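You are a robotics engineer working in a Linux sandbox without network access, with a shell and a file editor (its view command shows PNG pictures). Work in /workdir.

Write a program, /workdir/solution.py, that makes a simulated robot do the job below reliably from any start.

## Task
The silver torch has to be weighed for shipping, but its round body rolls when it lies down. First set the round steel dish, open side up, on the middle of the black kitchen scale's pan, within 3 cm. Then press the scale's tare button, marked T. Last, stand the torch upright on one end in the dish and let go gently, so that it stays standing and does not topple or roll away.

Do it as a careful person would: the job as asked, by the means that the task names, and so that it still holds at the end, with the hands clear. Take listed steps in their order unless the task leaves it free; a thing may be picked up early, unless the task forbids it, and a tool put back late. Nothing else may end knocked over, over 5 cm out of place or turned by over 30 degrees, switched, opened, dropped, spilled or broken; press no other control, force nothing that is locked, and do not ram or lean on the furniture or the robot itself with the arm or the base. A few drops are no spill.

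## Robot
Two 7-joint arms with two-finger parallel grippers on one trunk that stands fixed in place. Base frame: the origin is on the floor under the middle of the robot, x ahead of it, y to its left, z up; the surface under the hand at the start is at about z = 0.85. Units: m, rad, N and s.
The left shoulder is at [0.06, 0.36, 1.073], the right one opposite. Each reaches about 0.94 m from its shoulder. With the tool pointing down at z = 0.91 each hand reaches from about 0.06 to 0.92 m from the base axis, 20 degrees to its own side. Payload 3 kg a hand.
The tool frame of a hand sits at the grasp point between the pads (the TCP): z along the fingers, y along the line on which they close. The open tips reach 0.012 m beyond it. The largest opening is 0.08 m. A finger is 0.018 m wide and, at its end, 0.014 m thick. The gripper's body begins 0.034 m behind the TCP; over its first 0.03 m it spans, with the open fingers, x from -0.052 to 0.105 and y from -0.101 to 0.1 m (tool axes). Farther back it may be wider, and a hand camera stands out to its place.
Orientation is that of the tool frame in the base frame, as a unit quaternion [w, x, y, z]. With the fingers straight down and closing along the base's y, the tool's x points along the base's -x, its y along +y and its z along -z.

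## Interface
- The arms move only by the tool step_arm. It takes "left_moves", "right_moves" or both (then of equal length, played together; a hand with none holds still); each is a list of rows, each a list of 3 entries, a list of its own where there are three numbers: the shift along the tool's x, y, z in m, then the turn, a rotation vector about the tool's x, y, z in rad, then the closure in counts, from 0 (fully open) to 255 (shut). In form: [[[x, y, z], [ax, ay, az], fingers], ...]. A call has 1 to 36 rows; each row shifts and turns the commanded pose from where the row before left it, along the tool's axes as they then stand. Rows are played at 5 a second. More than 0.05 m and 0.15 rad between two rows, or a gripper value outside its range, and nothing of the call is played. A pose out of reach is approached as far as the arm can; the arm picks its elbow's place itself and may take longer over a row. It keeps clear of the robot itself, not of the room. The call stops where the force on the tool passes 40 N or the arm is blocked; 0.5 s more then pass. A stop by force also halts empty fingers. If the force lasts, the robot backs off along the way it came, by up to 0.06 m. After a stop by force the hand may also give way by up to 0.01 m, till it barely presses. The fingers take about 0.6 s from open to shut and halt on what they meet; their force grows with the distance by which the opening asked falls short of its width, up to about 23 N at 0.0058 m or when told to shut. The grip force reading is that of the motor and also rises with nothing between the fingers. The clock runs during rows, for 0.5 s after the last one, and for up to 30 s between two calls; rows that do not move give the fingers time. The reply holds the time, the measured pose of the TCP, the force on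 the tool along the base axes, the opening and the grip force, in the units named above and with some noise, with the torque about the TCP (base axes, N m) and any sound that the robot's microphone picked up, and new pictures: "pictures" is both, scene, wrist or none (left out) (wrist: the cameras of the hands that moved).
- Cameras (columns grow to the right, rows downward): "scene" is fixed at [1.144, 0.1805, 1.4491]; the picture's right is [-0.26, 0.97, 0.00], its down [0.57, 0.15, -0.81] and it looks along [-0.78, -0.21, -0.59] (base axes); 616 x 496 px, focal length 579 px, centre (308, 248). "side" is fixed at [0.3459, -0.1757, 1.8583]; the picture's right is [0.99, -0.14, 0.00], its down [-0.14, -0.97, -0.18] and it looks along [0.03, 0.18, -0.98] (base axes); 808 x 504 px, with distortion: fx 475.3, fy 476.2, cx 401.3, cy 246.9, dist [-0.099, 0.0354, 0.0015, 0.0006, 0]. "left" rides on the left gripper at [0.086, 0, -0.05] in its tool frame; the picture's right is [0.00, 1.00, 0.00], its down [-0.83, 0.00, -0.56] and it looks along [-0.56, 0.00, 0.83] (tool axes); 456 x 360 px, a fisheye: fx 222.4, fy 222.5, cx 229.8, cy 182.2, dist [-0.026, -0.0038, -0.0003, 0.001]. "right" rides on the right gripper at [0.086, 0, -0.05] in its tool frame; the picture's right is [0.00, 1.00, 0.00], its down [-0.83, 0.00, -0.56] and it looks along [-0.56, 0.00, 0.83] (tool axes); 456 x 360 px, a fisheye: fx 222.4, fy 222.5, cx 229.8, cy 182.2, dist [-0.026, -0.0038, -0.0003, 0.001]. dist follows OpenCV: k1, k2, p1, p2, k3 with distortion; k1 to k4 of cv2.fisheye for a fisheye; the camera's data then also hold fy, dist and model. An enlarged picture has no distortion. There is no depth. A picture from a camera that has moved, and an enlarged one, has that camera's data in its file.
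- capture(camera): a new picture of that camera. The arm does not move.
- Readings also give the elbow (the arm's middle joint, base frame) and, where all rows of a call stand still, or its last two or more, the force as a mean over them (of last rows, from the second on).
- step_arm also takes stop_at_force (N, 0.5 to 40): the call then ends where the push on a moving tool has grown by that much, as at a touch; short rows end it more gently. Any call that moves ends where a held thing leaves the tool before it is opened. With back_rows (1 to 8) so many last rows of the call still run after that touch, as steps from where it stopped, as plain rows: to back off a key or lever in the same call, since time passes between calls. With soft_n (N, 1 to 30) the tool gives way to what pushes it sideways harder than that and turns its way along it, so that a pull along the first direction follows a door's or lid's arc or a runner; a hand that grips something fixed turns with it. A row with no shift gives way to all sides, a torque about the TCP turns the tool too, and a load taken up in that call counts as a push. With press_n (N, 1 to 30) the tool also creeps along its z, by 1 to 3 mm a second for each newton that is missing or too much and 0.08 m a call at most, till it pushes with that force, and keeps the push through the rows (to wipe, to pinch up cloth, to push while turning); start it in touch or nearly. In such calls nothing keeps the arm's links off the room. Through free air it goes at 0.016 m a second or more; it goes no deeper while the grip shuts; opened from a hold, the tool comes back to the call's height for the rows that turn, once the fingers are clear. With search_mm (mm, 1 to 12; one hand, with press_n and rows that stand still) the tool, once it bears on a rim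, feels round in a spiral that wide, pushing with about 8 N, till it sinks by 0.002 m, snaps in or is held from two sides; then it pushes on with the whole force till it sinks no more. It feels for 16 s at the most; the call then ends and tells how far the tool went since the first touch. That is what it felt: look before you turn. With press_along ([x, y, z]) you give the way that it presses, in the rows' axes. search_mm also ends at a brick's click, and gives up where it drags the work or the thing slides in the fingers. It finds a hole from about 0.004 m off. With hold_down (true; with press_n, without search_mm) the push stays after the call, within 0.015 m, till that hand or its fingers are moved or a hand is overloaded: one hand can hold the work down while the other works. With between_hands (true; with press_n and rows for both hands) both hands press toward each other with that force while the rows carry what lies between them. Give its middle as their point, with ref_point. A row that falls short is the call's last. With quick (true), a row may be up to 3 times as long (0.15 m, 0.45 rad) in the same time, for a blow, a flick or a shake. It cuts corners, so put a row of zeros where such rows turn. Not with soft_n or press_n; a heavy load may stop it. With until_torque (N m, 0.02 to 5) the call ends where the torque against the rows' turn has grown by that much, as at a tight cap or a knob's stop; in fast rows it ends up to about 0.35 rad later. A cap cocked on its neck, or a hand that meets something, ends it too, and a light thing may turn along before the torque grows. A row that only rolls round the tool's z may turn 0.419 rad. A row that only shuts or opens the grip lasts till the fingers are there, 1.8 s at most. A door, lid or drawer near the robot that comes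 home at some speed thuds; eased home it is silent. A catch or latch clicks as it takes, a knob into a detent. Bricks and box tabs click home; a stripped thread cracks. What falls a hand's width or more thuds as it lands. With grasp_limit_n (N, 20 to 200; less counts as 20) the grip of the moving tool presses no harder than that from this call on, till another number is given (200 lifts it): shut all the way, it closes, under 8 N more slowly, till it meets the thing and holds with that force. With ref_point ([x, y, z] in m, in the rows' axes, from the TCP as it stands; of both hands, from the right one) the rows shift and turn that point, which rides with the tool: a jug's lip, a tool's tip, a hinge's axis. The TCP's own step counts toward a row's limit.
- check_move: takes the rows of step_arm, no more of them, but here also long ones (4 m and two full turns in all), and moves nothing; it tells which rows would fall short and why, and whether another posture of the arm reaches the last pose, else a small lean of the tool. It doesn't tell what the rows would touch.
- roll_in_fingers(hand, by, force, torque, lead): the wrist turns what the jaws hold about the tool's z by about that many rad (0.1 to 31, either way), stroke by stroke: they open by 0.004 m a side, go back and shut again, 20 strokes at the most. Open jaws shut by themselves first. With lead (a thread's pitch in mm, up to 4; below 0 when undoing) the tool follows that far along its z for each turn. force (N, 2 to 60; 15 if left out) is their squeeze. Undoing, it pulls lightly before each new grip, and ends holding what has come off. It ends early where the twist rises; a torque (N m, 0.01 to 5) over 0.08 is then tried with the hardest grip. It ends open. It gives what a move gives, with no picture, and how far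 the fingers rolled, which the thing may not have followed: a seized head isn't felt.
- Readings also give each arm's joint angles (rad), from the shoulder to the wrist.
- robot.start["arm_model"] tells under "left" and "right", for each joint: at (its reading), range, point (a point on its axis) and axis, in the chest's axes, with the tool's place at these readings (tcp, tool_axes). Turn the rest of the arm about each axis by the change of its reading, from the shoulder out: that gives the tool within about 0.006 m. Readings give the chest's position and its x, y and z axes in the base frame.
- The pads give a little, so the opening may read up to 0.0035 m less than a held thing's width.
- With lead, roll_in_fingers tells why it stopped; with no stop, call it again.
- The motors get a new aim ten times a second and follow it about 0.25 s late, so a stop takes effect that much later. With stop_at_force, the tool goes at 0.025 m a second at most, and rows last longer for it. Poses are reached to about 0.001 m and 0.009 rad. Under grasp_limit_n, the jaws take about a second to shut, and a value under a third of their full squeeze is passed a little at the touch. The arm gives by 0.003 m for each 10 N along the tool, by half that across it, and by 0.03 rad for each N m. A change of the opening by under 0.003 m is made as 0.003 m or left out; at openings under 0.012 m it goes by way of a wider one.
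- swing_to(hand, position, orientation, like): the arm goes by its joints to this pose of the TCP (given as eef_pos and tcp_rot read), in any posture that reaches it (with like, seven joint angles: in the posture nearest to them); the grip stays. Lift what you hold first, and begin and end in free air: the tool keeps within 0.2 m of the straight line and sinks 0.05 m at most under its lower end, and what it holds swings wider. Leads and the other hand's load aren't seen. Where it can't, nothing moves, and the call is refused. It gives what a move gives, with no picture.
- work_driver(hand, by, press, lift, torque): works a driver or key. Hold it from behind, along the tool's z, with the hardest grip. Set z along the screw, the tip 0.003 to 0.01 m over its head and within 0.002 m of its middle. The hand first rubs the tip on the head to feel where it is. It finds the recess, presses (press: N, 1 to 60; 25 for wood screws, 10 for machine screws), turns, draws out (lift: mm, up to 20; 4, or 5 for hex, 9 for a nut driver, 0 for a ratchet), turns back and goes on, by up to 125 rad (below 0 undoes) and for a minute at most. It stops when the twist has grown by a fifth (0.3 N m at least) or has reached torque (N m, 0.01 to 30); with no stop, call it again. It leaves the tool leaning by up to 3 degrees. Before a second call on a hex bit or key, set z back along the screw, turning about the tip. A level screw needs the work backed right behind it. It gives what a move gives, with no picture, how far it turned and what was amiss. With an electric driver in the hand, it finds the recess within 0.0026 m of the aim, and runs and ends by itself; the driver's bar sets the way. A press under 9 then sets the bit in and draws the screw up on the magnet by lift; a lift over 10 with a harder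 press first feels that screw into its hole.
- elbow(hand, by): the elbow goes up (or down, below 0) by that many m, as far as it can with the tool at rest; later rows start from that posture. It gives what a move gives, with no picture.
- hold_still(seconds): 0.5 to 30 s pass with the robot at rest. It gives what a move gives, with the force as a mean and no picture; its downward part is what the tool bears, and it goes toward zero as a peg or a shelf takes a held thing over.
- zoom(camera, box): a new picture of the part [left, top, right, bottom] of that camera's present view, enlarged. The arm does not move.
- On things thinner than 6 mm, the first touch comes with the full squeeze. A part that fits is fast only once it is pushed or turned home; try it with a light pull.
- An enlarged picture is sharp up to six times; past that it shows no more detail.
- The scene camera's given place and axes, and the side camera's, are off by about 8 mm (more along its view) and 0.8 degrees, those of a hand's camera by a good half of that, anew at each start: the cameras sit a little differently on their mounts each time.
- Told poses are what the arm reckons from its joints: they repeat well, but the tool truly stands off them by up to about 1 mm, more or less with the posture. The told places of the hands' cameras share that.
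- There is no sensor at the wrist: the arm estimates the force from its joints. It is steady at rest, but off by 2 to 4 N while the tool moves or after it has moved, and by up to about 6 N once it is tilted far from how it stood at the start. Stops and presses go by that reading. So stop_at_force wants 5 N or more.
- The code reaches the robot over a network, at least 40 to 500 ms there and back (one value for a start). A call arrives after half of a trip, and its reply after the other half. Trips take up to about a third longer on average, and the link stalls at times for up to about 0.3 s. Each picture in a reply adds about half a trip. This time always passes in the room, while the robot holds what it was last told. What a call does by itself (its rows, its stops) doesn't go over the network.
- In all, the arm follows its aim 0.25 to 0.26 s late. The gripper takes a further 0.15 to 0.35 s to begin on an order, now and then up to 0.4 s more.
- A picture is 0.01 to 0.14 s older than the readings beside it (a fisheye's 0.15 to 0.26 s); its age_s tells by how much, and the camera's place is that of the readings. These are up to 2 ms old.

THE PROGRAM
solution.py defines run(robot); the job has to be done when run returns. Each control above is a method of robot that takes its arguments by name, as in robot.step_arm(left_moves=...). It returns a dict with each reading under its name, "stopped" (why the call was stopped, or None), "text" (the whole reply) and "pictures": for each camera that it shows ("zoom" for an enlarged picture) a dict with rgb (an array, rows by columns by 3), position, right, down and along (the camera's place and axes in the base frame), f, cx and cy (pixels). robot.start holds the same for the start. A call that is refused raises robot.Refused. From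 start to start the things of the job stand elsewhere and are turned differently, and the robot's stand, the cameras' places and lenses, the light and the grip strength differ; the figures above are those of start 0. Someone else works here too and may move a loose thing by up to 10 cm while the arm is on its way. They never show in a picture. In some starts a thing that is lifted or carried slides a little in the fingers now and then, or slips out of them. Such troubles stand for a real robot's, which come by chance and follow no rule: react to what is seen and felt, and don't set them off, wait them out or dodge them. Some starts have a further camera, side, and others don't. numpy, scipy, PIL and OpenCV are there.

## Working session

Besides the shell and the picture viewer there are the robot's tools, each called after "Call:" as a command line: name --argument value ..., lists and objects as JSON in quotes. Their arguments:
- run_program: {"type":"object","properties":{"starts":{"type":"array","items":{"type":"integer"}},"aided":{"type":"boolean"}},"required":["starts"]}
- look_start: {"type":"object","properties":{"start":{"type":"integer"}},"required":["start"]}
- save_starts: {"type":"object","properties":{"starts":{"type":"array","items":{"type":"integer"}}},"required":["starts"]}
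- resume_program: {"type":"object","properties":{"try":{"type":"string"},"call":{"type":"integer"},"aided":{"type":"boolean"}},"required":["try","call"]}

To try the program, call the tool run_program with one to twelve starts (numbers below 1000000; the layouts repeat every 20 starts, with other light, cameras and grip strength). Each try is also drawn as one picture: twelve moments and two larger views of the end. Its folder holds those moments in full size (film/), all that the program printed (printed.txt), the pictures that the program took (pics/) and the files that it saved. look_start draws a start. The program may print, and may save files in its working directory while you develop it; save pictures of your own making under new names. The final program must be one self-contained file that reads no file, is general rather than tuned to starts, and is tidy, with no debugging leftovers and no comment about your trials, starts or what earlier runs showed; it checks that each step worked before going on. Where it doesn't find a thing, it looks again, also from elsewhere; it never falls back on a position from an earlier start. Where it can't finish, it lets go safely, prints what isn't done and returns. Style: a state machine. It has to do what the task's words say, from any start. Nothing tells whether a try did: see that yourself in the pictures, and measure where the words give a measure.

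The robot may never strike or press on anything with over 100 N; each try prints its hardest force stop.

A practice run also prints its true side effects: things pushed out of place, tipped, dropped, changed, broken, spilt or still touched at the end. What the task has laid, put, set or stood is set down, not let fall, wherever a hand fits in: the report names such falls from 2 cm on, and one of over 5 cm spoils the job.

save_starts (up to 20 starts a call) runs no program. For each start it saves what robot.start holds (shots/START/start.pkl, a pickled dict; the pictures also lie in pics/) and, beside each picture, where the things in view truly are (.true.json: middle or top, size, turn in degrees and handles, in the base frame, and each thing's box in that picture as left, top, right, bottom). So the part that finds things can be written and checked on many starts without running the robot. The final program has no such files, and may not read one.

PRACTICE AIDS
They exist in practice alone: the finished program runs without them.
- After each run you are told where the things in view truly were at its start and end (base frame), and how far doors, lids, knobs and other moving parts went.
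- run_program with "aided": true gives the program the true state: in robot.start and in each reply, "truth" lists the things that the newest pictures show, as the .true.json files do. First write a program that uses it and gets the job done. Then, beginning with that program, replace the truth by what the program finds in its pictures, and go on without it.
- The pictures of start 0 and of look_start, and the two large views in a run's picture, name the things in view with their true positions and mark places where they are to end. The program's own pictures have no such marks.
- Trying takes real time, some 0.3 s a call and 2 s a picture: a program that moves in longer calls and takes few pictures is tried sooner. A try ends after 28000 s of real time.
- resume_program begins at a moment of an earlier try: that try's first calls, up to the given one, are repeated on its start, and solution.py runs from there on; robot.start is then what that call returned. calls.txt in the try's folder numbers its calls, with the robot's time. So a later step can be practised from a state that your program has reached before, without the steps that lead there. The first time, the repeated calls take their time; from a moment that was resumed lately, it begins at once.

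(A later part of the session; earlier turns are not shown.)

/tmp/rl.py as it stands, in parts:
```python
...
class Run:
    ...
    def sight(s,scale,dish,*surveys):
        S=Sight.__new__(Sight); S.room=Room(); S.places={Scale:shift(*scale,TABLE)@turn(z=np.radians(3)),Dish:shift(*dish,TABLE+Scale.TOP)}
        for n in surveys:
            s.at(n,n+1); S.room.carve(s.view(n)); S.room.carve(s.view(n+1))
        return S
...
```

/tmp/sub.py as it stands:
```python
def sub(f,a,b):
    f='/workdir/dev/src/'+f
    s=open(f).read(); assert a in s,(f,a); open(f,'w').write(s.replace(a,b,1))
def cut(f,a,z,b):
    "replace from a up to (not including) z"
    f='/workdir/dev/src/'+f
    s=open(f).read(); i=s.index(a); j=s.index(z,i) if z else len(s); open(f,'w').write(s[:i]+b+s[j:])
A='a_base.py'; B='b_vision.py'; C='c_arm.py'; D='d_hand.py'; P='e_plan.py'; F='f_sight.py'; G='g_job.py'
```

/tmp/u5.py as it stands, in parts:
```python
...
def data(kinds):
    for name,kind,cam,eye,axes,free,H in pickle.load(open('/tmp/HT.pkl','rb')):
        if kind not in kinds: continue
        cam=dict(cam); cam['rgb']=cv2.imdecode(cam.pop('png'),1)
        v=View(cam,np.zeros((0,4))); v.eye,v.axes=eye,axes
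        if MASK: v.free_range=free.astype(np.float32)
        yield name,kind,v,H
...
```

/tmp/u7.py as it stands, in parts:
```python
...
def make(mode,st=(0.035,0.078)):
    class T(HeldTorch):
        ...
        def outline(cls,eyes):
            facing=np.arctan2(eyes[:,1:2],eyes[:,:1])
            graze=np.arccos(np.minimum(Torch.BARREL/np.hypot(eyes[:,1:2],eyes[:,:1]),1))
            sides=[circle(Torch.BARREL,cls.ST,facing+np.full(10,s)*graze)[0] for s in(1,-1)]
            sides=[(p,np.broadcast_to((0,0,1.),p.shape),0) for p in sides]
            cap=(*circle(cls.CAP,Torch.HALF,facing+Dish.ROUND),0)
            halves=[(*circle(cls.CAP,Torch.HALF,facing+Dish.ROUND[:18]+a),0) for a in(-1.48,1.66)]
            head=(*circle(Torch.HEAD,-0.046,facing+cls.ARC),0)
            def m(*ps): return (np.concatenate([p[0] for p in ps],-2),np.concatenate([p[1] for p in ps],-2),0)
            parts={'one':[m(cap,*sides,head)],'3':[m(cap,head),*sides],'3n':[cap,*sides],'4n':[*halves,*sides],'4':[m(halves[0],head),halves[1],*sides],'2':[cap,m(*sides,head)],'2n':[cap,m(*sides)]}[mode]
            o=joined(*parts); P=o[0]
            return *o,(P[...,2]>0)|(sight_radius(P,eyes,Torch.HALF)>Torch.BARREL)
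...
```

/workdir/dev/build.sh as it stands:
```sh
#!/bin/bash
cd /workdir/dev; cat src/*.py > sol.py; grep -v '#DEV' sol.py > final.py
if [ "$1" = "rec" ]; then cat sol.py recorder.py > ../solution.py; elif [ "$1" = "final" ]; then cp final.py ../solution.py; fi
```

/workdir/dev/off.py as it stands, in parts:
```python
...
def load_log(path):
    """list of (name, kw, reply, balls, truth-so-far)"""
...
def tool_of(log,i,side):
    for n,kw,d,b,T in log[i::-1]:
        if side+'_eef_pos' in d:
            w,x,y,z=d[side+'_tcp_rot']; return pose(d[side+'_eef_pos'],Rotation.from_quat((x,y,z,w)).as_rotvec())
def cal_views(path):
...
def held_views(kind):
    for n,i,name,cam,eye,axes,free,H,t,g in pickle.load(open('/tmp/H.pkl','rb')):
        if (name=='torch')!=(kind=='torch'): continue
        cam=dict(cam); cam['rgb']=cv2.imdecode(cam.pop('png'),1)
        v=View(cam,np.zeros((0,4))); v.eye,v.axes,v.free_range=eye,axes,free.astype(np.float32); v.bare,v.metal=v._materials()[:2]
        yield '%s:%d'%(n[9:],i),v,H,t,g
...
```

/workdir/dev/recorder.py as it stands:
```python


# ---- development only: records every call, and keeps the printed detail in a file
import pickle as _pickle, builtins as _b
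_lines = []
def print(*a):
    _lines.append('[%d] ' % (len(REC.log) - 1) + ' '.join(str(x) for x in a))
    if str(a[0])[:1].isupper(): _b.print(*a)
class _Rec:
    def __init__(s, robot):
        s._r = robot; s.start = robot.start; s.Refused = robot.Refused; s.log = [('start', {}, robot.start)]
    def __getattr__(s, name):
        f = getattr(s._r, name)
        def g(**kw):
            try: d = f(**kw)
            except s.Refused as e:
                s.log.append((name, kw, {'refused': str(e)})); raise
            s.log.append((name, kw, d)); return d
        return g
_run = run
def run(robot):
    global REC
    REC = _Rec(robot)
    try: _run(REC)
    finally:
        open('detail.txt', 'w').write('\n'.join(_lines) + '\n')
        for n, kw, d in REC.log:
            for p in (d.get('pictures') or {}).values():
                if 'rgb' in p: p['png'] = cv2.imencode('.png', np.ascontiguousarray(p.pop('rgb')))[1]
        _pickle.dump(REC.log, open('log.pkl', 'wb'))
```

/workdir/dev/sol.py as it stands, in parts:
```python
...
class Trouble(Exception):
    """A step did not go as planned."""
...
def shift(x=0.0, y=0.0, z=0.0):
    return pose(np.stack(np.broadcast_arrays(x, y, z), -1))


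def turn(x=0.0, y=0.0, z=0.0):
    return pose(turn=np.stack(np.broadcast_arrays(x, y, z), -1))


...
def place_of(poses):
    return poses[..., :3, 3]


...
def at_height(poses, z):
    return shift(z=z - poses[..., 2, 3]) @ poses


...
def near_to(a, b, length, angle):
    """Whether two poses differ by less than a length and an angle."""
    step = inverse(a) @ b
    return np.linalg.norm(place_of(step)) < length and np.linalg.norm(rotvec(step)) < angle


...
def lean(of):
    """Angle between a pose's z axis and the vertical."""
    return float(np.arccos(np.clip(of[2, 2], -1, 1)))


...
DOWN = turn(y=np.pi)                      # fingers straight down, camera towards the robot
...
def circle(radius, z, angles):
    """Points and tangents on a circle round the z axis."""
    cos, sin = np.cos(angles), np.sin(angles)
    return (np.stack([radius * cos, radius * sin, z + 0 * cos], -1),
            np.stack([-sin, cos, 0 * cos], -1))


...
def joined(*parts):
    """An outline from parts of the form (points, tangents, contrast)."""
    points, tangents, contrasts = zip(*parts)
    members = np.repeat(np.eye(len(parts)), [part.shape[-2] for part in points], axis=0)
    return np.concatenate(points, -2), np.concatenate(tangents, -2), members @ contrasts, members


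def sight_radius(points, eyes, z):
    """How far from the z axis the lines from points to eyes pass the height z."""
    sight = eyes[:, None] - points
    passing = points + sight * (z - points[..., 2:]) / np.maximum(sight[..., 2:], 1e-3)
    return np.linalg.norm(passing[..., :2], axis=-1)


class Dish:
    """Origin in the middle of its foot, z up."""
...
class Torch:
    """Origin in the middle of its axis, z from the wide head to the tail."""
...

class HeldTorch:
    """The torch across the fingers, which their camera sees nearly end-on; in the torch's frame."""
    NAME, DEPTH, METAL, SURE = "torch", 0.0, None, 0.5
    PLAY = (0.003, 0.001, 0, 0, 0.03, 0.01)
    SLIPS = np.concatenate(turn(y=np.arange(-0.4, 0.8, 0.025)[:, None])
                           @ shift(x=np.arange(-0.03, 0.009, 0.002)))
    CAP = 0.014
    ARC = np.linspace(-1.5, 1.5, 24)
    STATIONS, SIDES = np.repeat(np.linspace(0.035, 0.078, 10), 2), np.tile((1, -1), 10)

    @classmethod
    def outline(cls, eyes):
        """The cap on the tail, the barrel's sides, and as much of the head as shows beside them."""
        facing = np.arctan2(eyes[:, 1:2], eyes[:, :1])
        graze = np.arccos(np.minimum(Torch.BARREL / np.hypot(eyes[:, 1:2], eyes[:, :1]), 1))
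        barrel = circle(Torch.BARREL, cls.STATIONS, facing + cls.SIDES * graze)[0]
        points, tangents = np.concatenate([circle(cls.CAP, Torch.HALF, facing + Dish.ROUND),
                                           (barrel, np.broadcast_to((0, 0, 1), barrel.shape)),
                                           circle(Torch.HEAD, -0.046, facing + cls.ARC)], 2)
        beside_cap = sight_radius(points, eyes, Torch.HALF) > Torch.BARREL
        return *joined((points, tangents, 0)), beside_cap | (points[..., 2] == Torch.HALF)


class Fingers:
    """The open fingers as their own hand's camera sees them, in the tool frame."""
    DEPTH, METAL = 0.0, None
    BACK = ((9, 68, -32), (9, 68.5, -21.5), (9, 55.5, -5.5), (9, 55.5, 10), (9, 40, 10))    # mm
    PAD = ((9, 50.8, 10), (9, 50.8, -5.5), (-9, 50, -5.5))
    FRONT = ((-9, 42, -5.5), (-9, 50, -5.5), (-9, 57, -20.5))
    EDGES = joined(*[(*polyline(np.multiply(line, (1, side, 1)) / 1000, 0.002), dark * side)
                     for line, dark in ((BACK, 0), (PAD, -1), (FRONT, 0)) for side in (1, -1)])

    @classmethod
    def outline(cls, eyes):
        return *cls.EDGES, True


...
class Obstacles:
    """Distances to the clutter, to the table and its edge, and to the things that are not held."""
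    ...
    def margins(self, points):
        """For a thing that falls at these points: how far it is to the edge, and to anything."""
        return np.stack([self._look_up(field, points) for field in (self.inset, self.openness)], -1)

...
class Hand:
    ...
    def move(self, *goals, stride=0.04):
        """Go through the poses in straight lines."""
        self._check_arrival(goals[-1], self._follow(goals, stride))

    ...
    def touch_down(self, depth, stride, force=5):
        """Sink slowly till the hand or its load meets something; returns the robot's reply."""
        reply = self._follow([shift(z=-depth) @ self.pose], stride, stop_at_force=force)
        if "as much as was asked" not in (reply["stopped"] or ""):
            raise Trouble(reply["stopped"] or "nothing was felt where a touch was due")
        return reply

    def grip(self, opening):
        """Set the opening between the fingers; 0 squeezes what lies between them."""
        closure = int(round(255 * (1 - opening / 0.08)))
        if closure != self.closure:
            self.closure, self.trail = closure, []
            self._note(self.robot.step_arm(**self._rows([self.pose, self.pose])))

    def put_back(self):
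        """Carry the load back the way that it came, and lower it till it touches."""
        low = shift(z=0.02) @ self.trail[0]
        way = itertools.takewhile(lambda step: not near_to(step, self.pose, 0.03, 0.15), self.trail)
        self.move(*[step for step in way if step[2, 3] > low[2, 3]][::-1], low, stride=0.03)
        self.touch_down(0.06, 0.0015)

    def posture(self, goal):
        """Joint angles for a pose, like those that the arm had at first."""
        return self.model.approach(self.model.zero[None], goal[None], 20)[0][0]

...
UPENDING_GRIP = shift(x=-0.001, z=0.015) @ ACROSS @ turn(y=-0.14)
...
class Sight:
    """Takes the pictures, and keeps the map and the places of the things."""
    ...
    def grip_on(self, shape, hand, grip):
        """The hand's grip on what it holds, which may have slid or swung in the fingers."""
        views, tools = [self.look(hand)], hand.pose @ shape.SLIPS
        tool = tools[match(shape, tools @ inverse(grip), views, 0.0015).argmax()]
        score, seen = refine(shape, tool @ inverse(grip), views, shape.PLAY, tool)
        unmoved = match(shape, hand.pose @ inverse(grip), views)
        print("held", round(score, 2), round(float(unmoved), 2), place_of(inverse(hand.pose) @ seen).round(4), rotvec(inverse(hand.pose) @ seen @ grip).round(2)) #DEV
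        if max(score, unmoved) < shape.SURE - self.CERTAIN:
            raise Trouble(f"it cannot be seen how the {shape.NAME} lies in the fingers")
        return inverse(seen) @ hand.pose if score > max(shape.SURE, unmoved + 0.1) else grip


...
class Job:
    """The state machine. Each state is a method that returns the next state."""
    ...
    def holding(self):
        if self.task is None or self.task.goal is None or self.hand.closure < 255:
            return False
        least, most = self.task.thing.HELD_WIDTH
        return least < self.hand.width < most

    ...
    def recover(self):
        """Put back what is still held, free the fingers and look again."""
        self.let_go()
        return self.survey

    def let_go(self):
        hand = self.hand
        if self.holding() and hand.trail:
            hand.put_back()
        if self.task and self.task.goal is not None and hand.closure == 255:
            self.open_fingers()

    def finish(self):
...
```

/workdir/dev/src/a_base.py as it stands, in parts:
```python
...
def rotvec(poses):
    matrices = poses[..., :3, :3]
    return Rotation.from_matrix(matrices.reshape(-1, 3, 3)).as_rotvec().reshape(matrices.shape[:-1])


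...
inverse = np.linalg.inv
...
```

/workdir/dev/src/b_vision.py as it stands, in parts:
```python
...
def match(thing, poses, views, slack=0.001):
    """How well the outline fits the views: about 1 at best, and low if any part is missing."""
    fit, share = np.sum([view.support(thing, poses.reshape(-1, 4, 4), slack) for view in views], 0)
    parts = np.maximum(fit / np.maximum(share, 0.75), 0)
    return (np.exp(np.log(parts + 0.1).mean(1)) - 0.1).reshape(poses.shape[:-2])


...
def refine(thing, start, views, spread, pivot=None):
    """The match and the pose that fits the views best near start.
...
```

View /tmp/x.png

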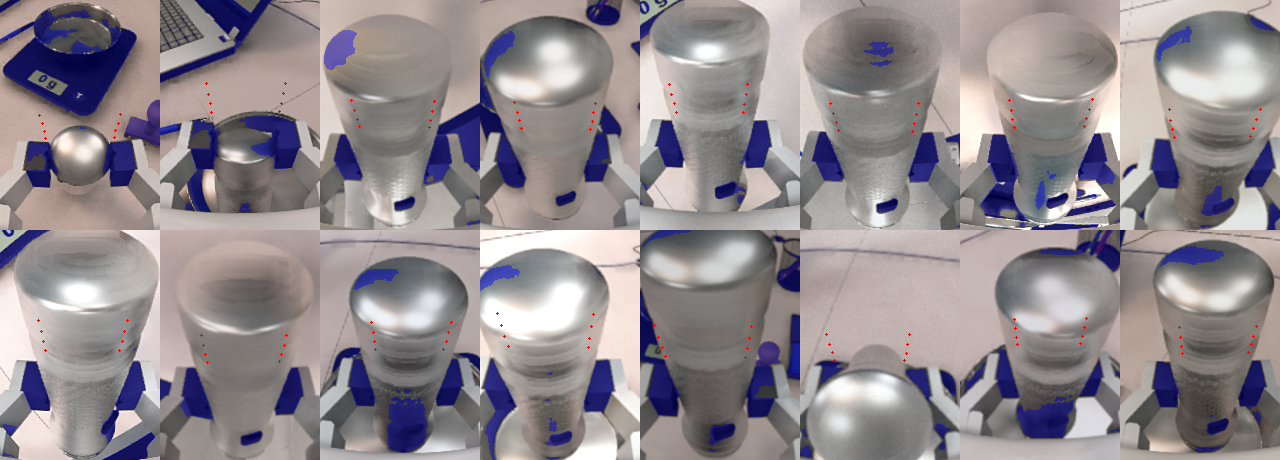

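```bash
cd /workdir; cat > /tmp/u9.py <<'E'
import sys; sys.path.insert(0,'/tmp')
sys.argv[1:]=['[]']
from u7 import *
import re
for mode in ('one','2','2n','4','4n'):
    T=make(mode); R=collections.defaultdict(list)
    for name,kind,v,H in D:
        g=UPENDING_GRIP; tools=H@T.SLIPS
        isbad=kind=='tip' or (name.startswith('53:') and int(name[3:])<100)
        tool=tools[match(T,tools@inverse(g),[v],0.003).argmax()]
        f=refine(T,tool@inverse(g),[v],T.PLAY,tool)
        um=float(match(T,H@inverse(g),[v],0.002))
        G=inverse(f[1])@H; slid=abs(G[2,3]-0.015)>0.005 or abs(rotvec(inverse(g)@G)[1])>0.06
        R['bad' if isbad else 'slid' if slid else 'still'].append((round(um,2),round(f[0],2),name))
    print(mode)
    print('  still low um',sorted(R['still'])[:5]); print('  slid low wide',sorted(R['slid'],key=lambda r:r[1])[:4],len(R['slid']))
    print('  bad high um',sorted(R['bad'])[-3:]); print('  bad high wide',sorted(R['bad'],key=lambda r:r[1])[-3:],[r for r in R['bad'] if r[2] in('5007:219','4704:212','53:69')])
E
python /tmp/u9.py
```

```text
one
  still low um [(0.34, 0.73, '54:91'), (0.37, 0.53, '4115:153'), (0.4, 0.55, '4115:120'), (0.4, 0.59, '4012:149'), (0.41, 0.66, '3506:187')]
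  slid low wide [(0.39, 0.49, '55:122'), (0.34, 0.49, '55:126'), (0.39, 0.54, '55:124'), (0.29, 0.64, '53:183')] 22
  bad high um [(0.23, 0.37, '4704:225'), (0.24, 0.34, '5007:221'), (0.27, 0.43, '4704:220')]
  bad high wide [(0.0, 0.55, '53:76'), (0.06, 0.55, '53:78'), (0.03, 0.56, '53:73')] [(0.17, 0.34, '5007:219'), (0.19, 0.31, '4704:212'), (0.03, 0.16, '53:69')]
2
  still low um [(0.32, 0.53, '4115:153'), (0.32, 0.82, '51:90'), (0.33, 0.73, '54:91'), (0.36, 0.56, '4115:120'), (0.36, 0.59, '4012:149')]
  slid low wide [(0.2, 0.46, '55:126'), (0.56, 0.47, '50:70'), (0.35, 0.49, '55:122'), (0.34, 0.54, '55:124')] 23
  bad high um [(0.21, 0.37, '4704:225'), (0.22, 0.28, '5007:221'), (0.27, 0.43, '4704:220')]
  bad high wide [(0.27, 0.43, '4704:220'), (0.1, 0.45, '4704:222'), (0.1, 0.46, '4704:230')] [(0.14, 0.34, '5007:219'), (0.19, 0.29, '4704:212'), (0.05, 0.23, '53:69')]
2n
  still low um [(0.25, 0.8, '54:91'), (0.28, 0.84, '51:90'), (0.3, 0.64, '3506:187'), (0.31, 0.65, '4012:149'), (0.32, 0.86, '51:92')]
  slid low wide [(0.35, 0.49, '50:72'), (0.44, 0.51, '50:68'), (0.43, 0.51, '50:70'), (0.49, 0.58, '48:91')] 25
  bad high um [(0.13, 0.32, '4704:212'), (0.18, 0.41, '5007:219'), (0.32, 0.4, '5007:221')]
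  bad high wide [(0.11, 0.47, '5007:223'), (0.04, 0.47, '4704:218'), (0.0, 0.54, '4704:230')] [(0.18, 0.41, '5007:219'), (0.13, 0.32, '4704:212'), (0.05, 0.21, '53:69')]
4
  still low um [(0.28, 0.78, '54:91'), (0.34, 0.68, '3506:185'), (0.35, 0.6, '4012:149'), (0.35, 0.65, '3506:187'), (0.36, 0.69, '3506:183')]
  slid low wide [(0.33, 0.37, '50:72'), (0.38, 0.44, '50:68'), (0.4, 0.44, '50:70'), (0.45, 0.49, '48:91')] 24
  bad high um [(0.13, 0.39, '5007:219'), (0.14, 0.25, '4704:220'), (0.19, 0.42, '5007:221')]
  bad high wide [(0.04, 0.44, '4704:228'), (0.04, 0.56, '4704:230'), (0.04, 0.57, '4704:222')] [(0.13, 0.39, '5007:219'), (0.11, 0.23, '4704:212'), (0.02, 0.15, '53:69')]
4n
  still low um [(0.21, 0.8, '54:91'), (0.26, 0.84, '51:90'), (0.27, 0.88, '51:92'), (0.28, 0.61, '3506:187'), (0.3, 0.62, '4012:149')]
  slid low wide [(0.25, 0.46, '50:72'), (0.31, 0.5, '50:68'), (0.3, 0.5, '50:70'), (0.39, 0.56, '48:91')] 24
  bad high um [(0.12, 0.18, '4704:212'), (0.17, 0.43, '5007:219'), (0.25, 0.37, '5007:221')]
  bad high wide [(0.0, 0.45, '4704:228'), (0.0, 0.46, '4704:232'), (0.0, 0.51, '4704:230')] [(0.17, 0.43, '5007:219'), (0.12, 0.18, '4704:212'), (0.04, 0.18, '53:69')]
```

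```bash
cd /workdir; cp /tmp/src_026/*.py dev/src/; dev/build.sh; python - <<'E'
s=open('/tmp/u7.py').read()
s=s.replace("'2n':[cap,m(*sides)]}","'2n':[cap,m(*sides)],'2h':[m(head,*sides),cap],'2s':[m(*sides,head),cap]}")
open('/tmp/u7.py','w').write(s)
E
cat > /tmp/u9.py <<'E'
import sys; sys.path.insert(0,'/tmp')
sys.argv[1:]=['[]']
from u7 import *
for mode,cs,rs in (('2h',0.003,0.002),('2h',0.003,0.003),('2s',0.002,0.0015),('2s',0.002,0.002)):
    T=make(mode); R=collections.defaultdict(list); err=[]
    for name,kind,v,H in D:
        g=UPENDING_GRIP; tools=H@T.SLIPS
        isbad=kind=='tip' or (name.startswith('53:') and int(name[3:])<100)
        tool=tools[match(T,tools@inverse(g),[v],cs).argmax()]
        f=refine(T,tool@inverse(g),[v],T.PLAY,tool)
        um=float(match(T,H@inverse(g),[v],rs))
        G=inverse(f[1])@H; slid=abs(G[2,3]-0.015)>0.005 or abs(rotvec(inverse(g)@G)[1])>0.06
        R['bad' if isbad else 'slid' if slid else 'still'].append((round(um,2),round(f[0],2),name))
        if kind=='ok': err.append((G[2,3]*1000-15,rotvec(inverse(g)@G)[1]*100))
    print(mode,cs,rs,'err',np.std(err,0),np.abs(err).max(0))
    print('  still low wide',sorted(R['still'],key=lambda r:r[1])[:6]);print('  still low um',sorted(R['still'])[:4]); print('  slid low wide',sorted(R['slid'],key=lambda r:r[1])[:4],len(R['slid']))
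    print('  bad high um',sorted(R['bad'])[-3:]); print('  bad high wide',sorted(R['bad'],key=lambda r:r[1])[-3:],[r for r in R['bad'] if r[2] in('5007:219','4704:212','53:69')])
E
python /tmp/u9.py
```

```text
2h 0.003 0.002 err [0.901 1.745] [5.825 4.804]
  still low wide [(0.29, 0.35, '4217:119'), (0.34, 0.38, '4217:129'), (0.36, 0.4, '4217:121'), (0.42, 0.41, '4217:123'), (0.42, 0.42, '50:72'), (0.41, 0.43, '48:93')]
  still low um [(0.19, 0.65, '54:91'), (0.2, 0.46, '4115:153'), (0.25, 0.48, '4115:120'), (0.25, 0.74, '51:90')]
  slid low wide [(0.28, 0.4, '55:122'), (0.16, 0.41, '55:126'), (0.45, 0.42, '4217:127'), (0.28, 0.46, '55:124')] 23
  bad high um [(0.16, 0.23, '5007:221'), (0.17, 0.3, '4704:212'), (0.23, 0.34, '4704:220')]
  bad high wide [(0.08, 0.37, '4704:230'), (0.09, 0.38, '4704:222'), (0.09, 0.39, '4704:218')] [(0.12, 0.15, '5007:219'), (0.17, 0.3, '4704:212'), (0.04, 0.18, '53:69')]
2h 0.003 0.003 err [0.901 1.745] [5.825 4.804]
  still low wide [(0.41, 0.35, '4217:119'), (0.45, 0.38, '4217:129'), (0.46, 0.4, '4217:121'), (0.5, 0.41, '4217:123'), (0.49, 0.42, '50:72'), (0.52, 0.43, '48:93')]
  still low um [(0.32, 0.46, '4115:153'), (0.32, 0.74, '51:90'), (0.33, 0.65, '54:91'), (0.36, 0.48, '4115:120')]
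  slid low wide [(0.35, 0.4, '55:122'), (0.2, 0.41, '55:126'), (0.56, 0.42, '4217:127'), (0.34, 0.46, '55:124')] 23
  bad high um [(0.21, 0.29, '4704:225'), (0.22, 0.23, '5007:221'), (0.27, 0.34, '4704:220')]
  bad high wide [(0.1, 0.37, '4704:230'), (0.1, 0.38, '4704:222'), (0.1, 0.39, '4704:218')] [(0.14, 0.15, '5007:219'), (0.19, 0.3, '4704:212'), (0.05, 0.18, '53:69')]
2s 0.002 0.0015 err [0.711 1.493] [4.632 4.105]
  still low wide [(0.41, 0.49, '4217:119'), (0.5, 0.51, '4217:123'), (0.49, 0.51, '50:72'), (0.46, 0.53, '4217:121'), (0.45, 0.53, '4217:129'), (0.56, 0.54, '4217:127')]
  still low um [(0.32, 0.6, '4115:153'), (0.32, 0.86, '51:90'), (0.33, 0.79, '54:91'), (0.36, 0.63, '4115:120')]
  slid low wide [(0.2, 0.49, '55:126'), (0.35, 0.59, '55:122'), (0.34, 0.63, '55:124'), (0.16, 0.7, '53:183')] 22
  bad high um [(0.21, 0.43, '4704:225'), (0.22, 0.37, '5007:221'), (0.27, 0.42, '4704:220')]
  bad high wide [(0.1, 0.47, '4704:228'), (0.1, 0.53, '4704:222'), (0.1, 0.55, '4704:230')] [(0.14, 0.28, '5007:219'), (0.19, 0.34, '4704:212'), (0.05, 0.28, '53:69')]
2s 0.002 0.002 err [0.711 1.493] [4.632 4.105]
  still low wide [(0.53, 0.49, '4217:119'), (0.57, 0.51, '4217:123'), (0.55, 0.51, '50:72'), (0.54, 0.53, '4217:121'), (0.54, 0.53, '4217:129'), (0.65, 0.54, '4217:127')]
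  still low um [(0.41, 0.86, '51:90'), (0.45, 0.65, '4012:149'), (0.46, 0.6, '4115:153'), (0.46, 0.75, '58:71')]
  slid low wide [(0.26, 0.49, '55:126'), (0.42, 0.59, '55:122'), (0.42, 0.63, '55:124'), (0.17, 0.7, '53:183')] 22
  bad high um [(0.28, 0.43, '4704:225'), (0.3, 0.37, '5007:221'), (0.32, 0.42, '4704:220')]
  bad high wide [(0.11, 0.47, '4704:228'), (0.11, 0.53, '4704:222'), (0.12, 0.55, '4704:230')] [(0.19, 0.28, '5007:219'), (0.22, 0.34, '4704:212'), (0.07, 0.28, '53:69')]
```

```bash
cd /tmp; cat > /tmp/e7.py <<'E'
from sub import *
cut(A,'class HeldTorch:','class Fingers:','''class HeldTorch:
    """The torch across the fingers, which their camera sees from its tail; in the torch's frame.

    Only moderate slips can be measured so: after a larger one, the outline is not found.
    """
    NAME, DEPTH, METAL, SURE = "torch", 0.0, None, 0.5
    PLAY = (0.003, 0.001, 0, 0, 0.03, 0.01)
    SLIPS = np.concatenate(turn(y=np.arange(-0.25, 0.26, 0.025)[:, None])
                           @ shift(x=np.arange(-0.03, 0.016, 0.002)))
    CAP = 0.014
    ARC = np.linspace(-1.5, 1.5, 24)
    STATIONS, SIDES = np.repeat(np.linspace(0.035, 0.078, 10), 2), np.tile((1, -1), 10)

    @classmethod
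    def outline(cls, eyes):
        """The barrel's sides with as much of the head as shows beside them, and the tail's cap."""
        facing = np.arctan2(eyes[:, 1:2], eyes[:, :1])
        graze = np.arccos(np.minimum(Torch.BARREL / np.hypot(eyes[:, 1:2], eyes[:, :1]), 1))
        barrel = circle(Torch.BARREL, cls.STATIONS, facing + cls.SIDES * graze)[0]
        body = np.concatenate([(barrel, np.broadcast_to((0, 0, 1), barrel.shape)),
                               circle(Torch.HEAD, -0.046, facing + cls.ARC)], 2)
        points, *rest = joined((*body, 0), (*circle(cls.CAP, Torch.HALF, facing + Dish.ROUND), 0))
        shown = (points[..., 2] > 0) | (sight_radius(points, eyes, Torch.HALF) > Torch.BARREL)
        return points, *rest, shown


''')
cut(F,'        tool = tools[match(shape, tools',None,'''        tool = tools[match(shape, tools @ inverse(grip), views, 0.002).argmax()]
        score, seen = refine(shape, tool @ inverse(grip), views, shape.PLAY, tool)
        unmoved = match(shape, hand.pose @ inverse(grip), views, 0.0015)
        print("held", round(score, 2), round(float(unmoved), 2), place_of(inverse(hand.pose) @ seen).round(4), rotvec(inverse(hand.pose) @ seen @ grip).round(2)) #DEV
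        if score > max(shape.SURE, unmoved + 0.05):
            return inverse(seen) @ hand.pose
        if unmoved < 0.6 * shape.SURE:
            raise Trouble(f"the {shape.NAME} is no longer seen to lie well in the fingers")
        return grip
''')
cut(D,'    def put_back(self):','    def posture(','''    def put_back(self, has_room):
        """Carry the load back the way that it came, to a pose that has room, and lower it there."""
        taken = self.trail[0]
        way = [taken]
        for step in self.trail:
            if has_room(step) and abs(lean(step) - lean(taken)) < 0.05:
                way.clear()
            way.append(step)
            if near_to(step, self.pose, 0.03, 0.15):
                break
        low = at_height(way[0], taken[2, 3] + 0.02)
        self.move(*[step for step in way[::-1] if step[2, 3] > low[2, 3]], low, stride=0.03)
        self.touch_down(0.08, 0.0015)

''')
sub(G,'''        if self.holding() and hand.trail:
            hand.put_back()
''','''        if self.holding() and hand.trail:
            obstacles = Obstacles(self.sight.room, self.places, self.task.thing)
            load = inverse(self.plan.grip)
            hand.put_back(lambda tool: obstacles.margins(place_of(tool @ load)[None]).min() > 0.11)
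''')
sub(G,'"""Put back what is still held, free','"""Put down what is still held, free')
E
python e7.py; cd /workdir; dev/build.sh rec; awk 'length>100' dev/final.py; cat > /tmp/u10.py <<'E'
import sys; sys.path.insert(0,'/tmp')
import u5
from u5 import *
import sol; sol.print=lambda *a:L.append(a); u5.MASK=True
class S_: 
    def look(s,h): return h.v
class H_: pass
def run(shape,v,H,g):
    h=H_(); h.pose,h.v=H,v
    try: return Sight.grip_on(S_(),shape,h,g)
    except Trouble: return None
L=[]; C=collections.Counter()
for name,kind,v,H in data(('tip','ok','old')):
    bad=kind=='tip' or (name.startswith('53:') and int(name[3:])<100)
    r=run(HeldTorch,v,H,UPENDING_GRIP); C[bad,r is None]+=1
    if bad!=(r is None): print(name,kind,L[-1][1:3])
print(C)
E=[]
for name,v,H,t,g in held_views('dish'):
    r=run(HeldDish,v,H,g)
    if r is None: print('dish alarm',name,L[-1][1:3],t.get('tilt')); continue
    p=H@inverse(r)@shift(z=0.021); E.append((np.linalg.norm(place_of(p)-t['centre'])*1000,abs(np.degrees(lean(p))-t.get('tilt',0))))
print(len(E),np.percentile(E,[50,90,100],axis=0))
E
python /tmp/u10.py
```

```text
4704:222 tip (0.53, 0.1)
4704:230 tip (0.55, 0.1)
55:126 old (0.49, 0.2)
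Counter({(False, False): 153, (True, True): 19, (True, False): 2, (False, True): 1})Traceback (most recent call last):
    m, n = a.shape[-2:]
    ^^^^
ValueError: not enough values to unpack (expected 2, got 1)

During handling of the above exception, another exception occurred:

Traceback (most recent call last):
  File "/tmp/u10.py", line 20, in <module>
    r=run(HeldDish,v,H,g)
  File "/tmp/u10.py", line 10, in run
    try: return Sight.grip_on(S_(),shape,h,g)
                ~~~~~~~~~~~~~^^^^^^^^^^^^^^^^
  File "/workdir/dev/sol.py", line 1134, in grip_on
    tool = tools[match(shape, tools @ inverse(grip), views, 0.002).argmax()]
                                      ~~~~~~~^^^^^^
numpy.linalg.LinAlgError: 1-dimensional array given. Array must be at least two-dimensional
```

```bash
cd /workdir; cat > /tmp/u11.py <<'E'
import sys,glob,re; sys.path.insert(0,'/workdir/dev')
from off import *
import sol; L=[]; sol.print=lambda *a:L.append(a)
class S_: 
    def look(s,h): return h.v
class H_: pass
out=[]
for path in sorted(glob.glob('/workdir/runs/02[68]*'))+glob.glob('/workdir/runs/024_start3506'):
    V={i:(k,v) for i,k,v,T in cal_views(path) if k in('left','right')}; log=load_log(path); g=None
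    for l in open(path+'/detail.txt'):
        if '-- carry' in l: g=None
        m=re.match(r'\[(\d+)\] held (\S+) (\S+) \[(.*?)\] \[(.*?)\]',l)
        if not m: continue
        p=np.array(m[4].split(),float)
        if abs(p[1])<0.02: continue
        if g is None: g=shift(y=0.066,z=0.031)@turn(x=-Dish.WALL_SLOPE)@DOWN@turn(z=np.pi*(p[1]>0))
        k,v=V[int(m[1])]; h=H_(); h.pose,h.v=tool_of(log,int(m[1]),k),v
        try: g=Sight.grip_on(S_(),HeldDish,h,g)
        except Trouble: print('alarm',path[-4:],l.strip(),L[-1][1:3]); continue
        out.append((L[-1][1],L[-1][2],1000*np.linalg.norm(place_of(inverse(g))-p),np.linalg.norm(inverse(g)[:3,2]-[0,np.sign(p[1])*np.sin(Dish.WALL_SLOPE)*-1,-np.cos(Dish.WALL_SLOPE)])))
print(len(out)); print(np.percentile(out,[0,5,50,95,100],axis=0))
E
python /tmp/u11.py
cat > /tmp/inj3.py <<'E'

# ---- development only: once upended, the torch is taken anew by its very tip, unknown to the job
_cg = Job.check_grip
_fake = {'n': 0}
def check_grip(self):
    hand = self.hand
    if self.task.held is HeldTorch and _fake['n'] == 0 and lean(hand.pose @ inverse(self.plan.grip)) < 0.1:
        _fake['n'] = 1
        here, trail = hand.pose, list(hand.trail)
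        hand.move(shift(z=-0.065) @ here, stride=0.02)
        hand.touch_down(0.04, 0.0015)
        hand.grip(0.045)
        hand.move(shift(z=0.06) @ hand.pose @ turn(y=TILT), stride=0.02)
        hand.grip(0)
        hand.move(shift(z=0.02) @ hand.pose, here, stride=0.02)
        hand.trail = trail
        print("Injected", hand.width)
    return _cg(self)
TILT = 0.5
Job.check_grip = check_grip
E
python - <<'E'
import sys; sys.path.insert(0,'/workdir/dev')
from off import *
print((UPENDING_GRIP@turn(y=0.5))[:3,2], UPENDING_GRIP[:3,2])
E
cat /tmp/inj3.py >> solution.py
```

```text
141
[[ 0.53   0.07   0.067  0.618]
 [ 0.66   0.6    0.391  0.622]
 [ 0.88   0.92   1.604  0.634]
 [ 0.97   0.98   8.288  0.652]
 [ 0.99   0.99  19.283  0.684]]
[ 0.936 -0.     0.352] [ 0.99 -0.   -0.14]
```

```bash
cd /workdir; sed -i 's/^TILT = 0.5/TILT = -0.5/' /tmp/inj3.py; dev/build.sh rec; cat /tmp/inj3.py >> solution.py
sed -i 's/np.sign(p\[1\])\*np.sin(Dish.WALL_SLOPE)\*-1/np.sign(p[1])*np.sin(Dish.WALL_SLOPE)/' /tmp/u11.py
sed -i 's/^print(len(out))/        if out[-1][2]>5 or out[-1][0]<0.6: print(path[14:],l.strip(),"| now",*L[-1][1:],place_of(inverse(g)))\nprint(len(out))/' /tmp/u11.py; python /tmp/u11.py | cut -c1-200
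```

```text
026_start3506 [24] held 0.79 0.77 [ 0.0007 -0.0573  0.0547] [0.01 0.02 0.01] | now 0.64 0.82 [ 0.    -0.057  0.054] [ 0.02 -0.   -0.04] [ 0.002 -0.054  0.05 ]
026_start3506 [26] held 0.82 0.75 [ 0.0012 -0.0569  0.0548] [0.01 0.01 0.01] | now 0.69 0.82 [ 0.001 -0.057  0.055] [ 0.01 -0.01 -0.05] [ 0.002 -0.054  0.05 ]
026_start3506 [28] held 0.75 0.47 [-0.0002 -0.0567  0.0564] [ 0.01  0.02 -0.01] | now 0.57 0.57 [ 0.001 -0.054  0.054] [ 0.01  0.01 -0.03] [ 0.002 -0.054  0.05 ]
026_start3506 [30] held 0.73 0.71 [-0.     -0.0567  0.0564] [-0.    0.01  0.02] | now 0.63 0.52 [ 0.002 -0.054  0.053] [0.   0.03 0.02] [ 0.002 -0.054  0.053]
026_start3809 [31] held 0.75 0.74 [ 0.0073 -0.0541  0.0502] [-0.02 -0.01  0.02] | now 0.76 0.81 [ 0.007 -0.056  0.053] [-0.01 -0.01 -0.  ] [ 0.007 -0.057  0.055]
026_start3809 [33] held 0.86 0.75 [ 0.0078 -0.0531  0.0488] [-0.02 -0.01  0.01] | now 0.86 0.85 [ 0.008 -0.052  0.049] [-0.02 -0.01  0.  ] [ 0.007 -0.057  0.055]
026_start3809 [35] held 0.83 0.79 [ 0.0073 -0.0531  0.049 ] [0.   0.01 0.03] | now 0.85 0.82 [ 0.008 -0.052  0.049] [-0.02  0.01  0.05] [ 0.007 -0.057  0.055]
026_start3910 [31] held 0.84 0.66 [0.0039 0.054  0.0495] [0.01 0.02 0.  ] | now 0.96 0.97 [0.004 0.053 0.05 ] [ 0.02  0.02 -0.03] [0.001 0.056 0.053]
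026_start3910 [33] held 0.85 0.68 [0.0048 0.0533 0.0502] [-0.    0.02 -0.03] | now 0.94 0.97 [0.004 0.055 0.052] [0.02 0.   0.02] [0.001 0.056 0.053]
026_start3910 [35] held 0.86 0.8 [0.0048 0.0535 0.0502] [-0.   -0.01  0.05] | now 0.96 0.95 [0.005 0.054 0.051] [0.02 0.01 0.01] [0.001 0.056 0.053]
026_start3910 [53] held 0.78 0.76 [0.0051 0.0543 0.0498] [-0.    0.    0.01] | now 0.92 0.92 [0.004 0.054 0.051] [0.01 0.   0.04] [0.001 0.056 0.053]
026_start4012 [58] held 0.86 0.75 [ 0.0036 -0.0532  0.0511] [-0.02  0.04  0.08] | now 0.86 0.87 [ 0.003 -0.053  0.051] [-0.01  0.01 -0.01] [ 0.    -0.057  0.055]
026_start4012 [60] held 0.85 0.74 [ 0.004  -0.0526  0.052 ] [-0.01  0.02  0.03] | now 0.83 0.82 [ 0.004 -0.053  0.051] [-0.02  0.02  0.02] [ 0.    -0.057  0.055]
026_start4012 [62] held 0.82 0.78 [ 0.0031 -0.0533  0.0512] [ 0.01 -0.01 -0.01] | now 0.83 0.85 [ 0.003 -0.053  0.051] [-0.02  0.02  0.01] [ 0.    -0.057  0.055]
026_start4012 [64] held 0.85 0.76 [ 0.0023 -0.0536  0.0515] [ 0.02 -0.    0.01] | now 0.8 0.88 [ 0.002 -0.054  0.051] [-0.01  0.04  0.08] [ 0.    -0.057  0.055]
026_start4115 [45] held 0.71 0.66 [-0.0049  0.0571  0.0553] [ 0.01 -0.02  0.03] | now 0.93 0.91 [-0.005  0.058  0.055] [-0.01 -0.01  0.02] [-0.     0.053  0.05 ]
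026_start4115 [47] held 0.7 0.69 [-0.0032  0.0567  0.0546] [ 0.    0.01 -0.01] | now 0.97 0.92 [-0.001  0.054  0.05 ] [ 0.02  0.02 -0.01] [-0.001  0.054  0.05 ]
026_start4115 [59] held 0.69 0.8 [-0.0056  0.0566  0.0548] [-0.01 -0.03  0.  ] | now 0.9 0.96 [-0.005  0.057  0.054] [-0.01 -0.04  0.03] [-0.001  0.054  0.05 ]
026_start4115 [61] held 0.66 0.83 [-0.0049  0.055   0.0537] [-0.01 -0.02  0.  ] | now 0.88 0.92 [-0.005  0.057  0.054] [-0.01 -0.01 -0.04] [-0.001  0.054  0.05 ]
026_start4115 [63] held 0.69 0.82 [-0.0047  0.0555  0.0544] [-0.01 -0.02 -0.01] | now 0.9 0.93 [-0.004  0.057  0.054] [-0.01 -0.03  0.01] [-0.001  0.054  0.05 ]
026_start4115 [65] held 0.7 0.8 [-0.0043  0.0561  0.0547] [-0.01 -0.04  0.04] | now 0.92 0.95 [-0.004  0.057  0.054] [-0.02 -0.03  0.01] [-0.001  0.054  0.05 ]
026_start4217 [29] held 0.89 0.85 [-0.0017  0.0568  0.0532] [-0.01  0.01 -0.05] | now 0.94 0.95 [-0.001  0.055  0.051] [ 0.01 -0.02  0.03] [-0.     0.053  0.05 ]
026_start4217 [31] held 0.87 0.81 [-0.0031  0.0569  0.0534] [-0.01  0.01 -0.05] | now 0.94 0.94 [-0.001  0.055  0.051] [ 0.01 -0.01  0.03] [-0.     0.053  0.05 ]
026_start4217 [45] held 0.83 0.74 [0.0006 0.0527 0.048 ] [ 0.    0.02 -0.06] | now 0.97 0.96 [0.    0.053 0.049] [ 0.02  0.04 -0.09] [-0.002  0.057  0.052]
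026_start4217 [47] held 0.85 0.75 [0.0008 0.0529 0.0492] [ 0.01  0.02 -0.06] | now 0.85 0.94 [-0.001  0.056  0.052] [ 0.01 -0.    0.03] [-0.002  0.057  0.052]
026_start4217 [49] held 0.79 0.77 [0.0012 0.053  0.0494] [ 0.    0.01 -0.03] | now 0.93 0.94 [-0.002  0.057  0.054] [ 0.    0.03 -0.08] [-0.002  0.057  0.052]
026_start4217 [53] held 0.8 0.73 [0.0008 0.0537 0.049 ] [ 0.    0.01 -0.04] | now 0.91 0.94 [-0.001  0.056  0.052] [ 0.01  0.03 -0.07] [-0.002  0.057  0.052]
026_start4217 [55] held 0.77 0.71 [0.0009 0.0528 0.0491] [ 0.    0.02 -0.06] | now 0.91 0.93 [-0.002  0.056  0.052] [ 0.01  0.03 -0.06] [-0.002  0.057  0.052]
028_start5007 [30] held 0.85 0.81 [0.0063 0.0537 0.0506] [ 0.01  0.02 -0.04] | now 0.95 0.94 [0.004 0.055 0.052] [0. 0. 0.] [0.002 0.056 0.054]
028_start5007 [32] held 0.89 0.83 [0.0064 0.0522 0.0494] [ 0.02  0.04 -0.08] | now 0.94 0.97 [0.004 0.054 0.052] [ 0.01  0.02 -0.02] [0.002 0.056 0.054]
028_start5007 [34] held 0.84 0.83 [0.0059 0.0545 0.0514] [ 0.01 -0.   -0.  ] | now 0.96 0.98 [0.004 0.053 0.051] [ 0.01  0.03 -0.07] [0.002 0.056 0.054]
028_start5007 [38] held 0.89 0.76 [0.0073 0.0519 0.0484] [ 0.02  0.03 -0.05] | now 0.96 0.97 [0.006 0.052 0.049] [ 0.03  0.03 -0.05] [0.002 0.056 0.054]
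028_start5007 [40] held 0.87 0.8 [0.0066 0.0518 0.049 ] [-0.01 -0.01  0.04] | now 0.88 0.95 [0.004 0.054 0.051] [ 0.02 -0.    0.02] [0.002 0.056 0.054]
028_start5007 [42] held 0.87 0.79 [0.0063 0.0522 0.0489] [-0.01 -0.01  0.04] | now 0.94 0.92 [0.005 0.052 0.049] [ 0.02  0.02 -0.01] [0.002 0.056 0.054]
028_start5007 [44] held 0.85 0.78 [0.0068 0.0522 0.0486] [-0.   -0.01  0.04] | now 0.9 0.92 [0.006 0.053 0.05 ] [ 0.02  0.01 -0.01] [0.002 0.056 0.054]
028_start5007 [46] held 0.87 0.65 [0.0071 0.0514 0.0496] [-0.   -0.01  0.03] | now 0.91 0.92 [0.006 0.051 0.05 ] [ 0.02  0.01 -0.  ] [0.002 0.056 0.054]
028_start5007 [48] held 0.76 0.72 [0.007  0.0523 0.0491] [ 0.   -0.01  0.01] | now 0.85 0.9 [0.006 0.052 0.05 ] [ 0.02  0.03 -0.06] [0.002 0.056 0.054]
028_start5007 [52] held 0.72 0.6 [0.0054 0.0527 0.0507] [ 0.01  0.04 -0.03] | now 0.84 0.9 [0.003 0.054 0.052] [ 0.02  0.   -0.01] [0.002 0.056 0.054]
028_start5007 [58] held 0.74 0.7 [0.0071 0.0526 0.0489] [-0.    0.01 -0.02] | now 0.86 0.88 [0.005 0.053 0.05 ] [ 0.01  0.02 -0.02] [0.002 0.056 0.054]
024_start3506 [41] held 0.28 0.14 [-0.0046  0.0542  0.0698] [-0.02  0.27 -0.01] | now 0.53 0.36 [0.013 0.053 0.062] [0.05 0.18 0.03] [0.013 0.053 0.062]
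024_start3506 [70] held 0.83 0.57 [ 0.0029 -0.0587  0.0555] [-0.   -0.07 -0.01] | now 0.8 0.6 [ 0.004 -0.055  0.05 ] [-0.02 -0.06  0.07] [ 0.003 -0.055  0.05 ]
141
[[ 0.53   0.07   0.067  0.   ]
 [ 0.66   0.6    0.391  0.012]
 [ 0.88   0.92   1.604  0.035]
 [ 0.97   0.98   8.288  0.068]
 [ 0.99   0.99  19.283  0.182]]
```

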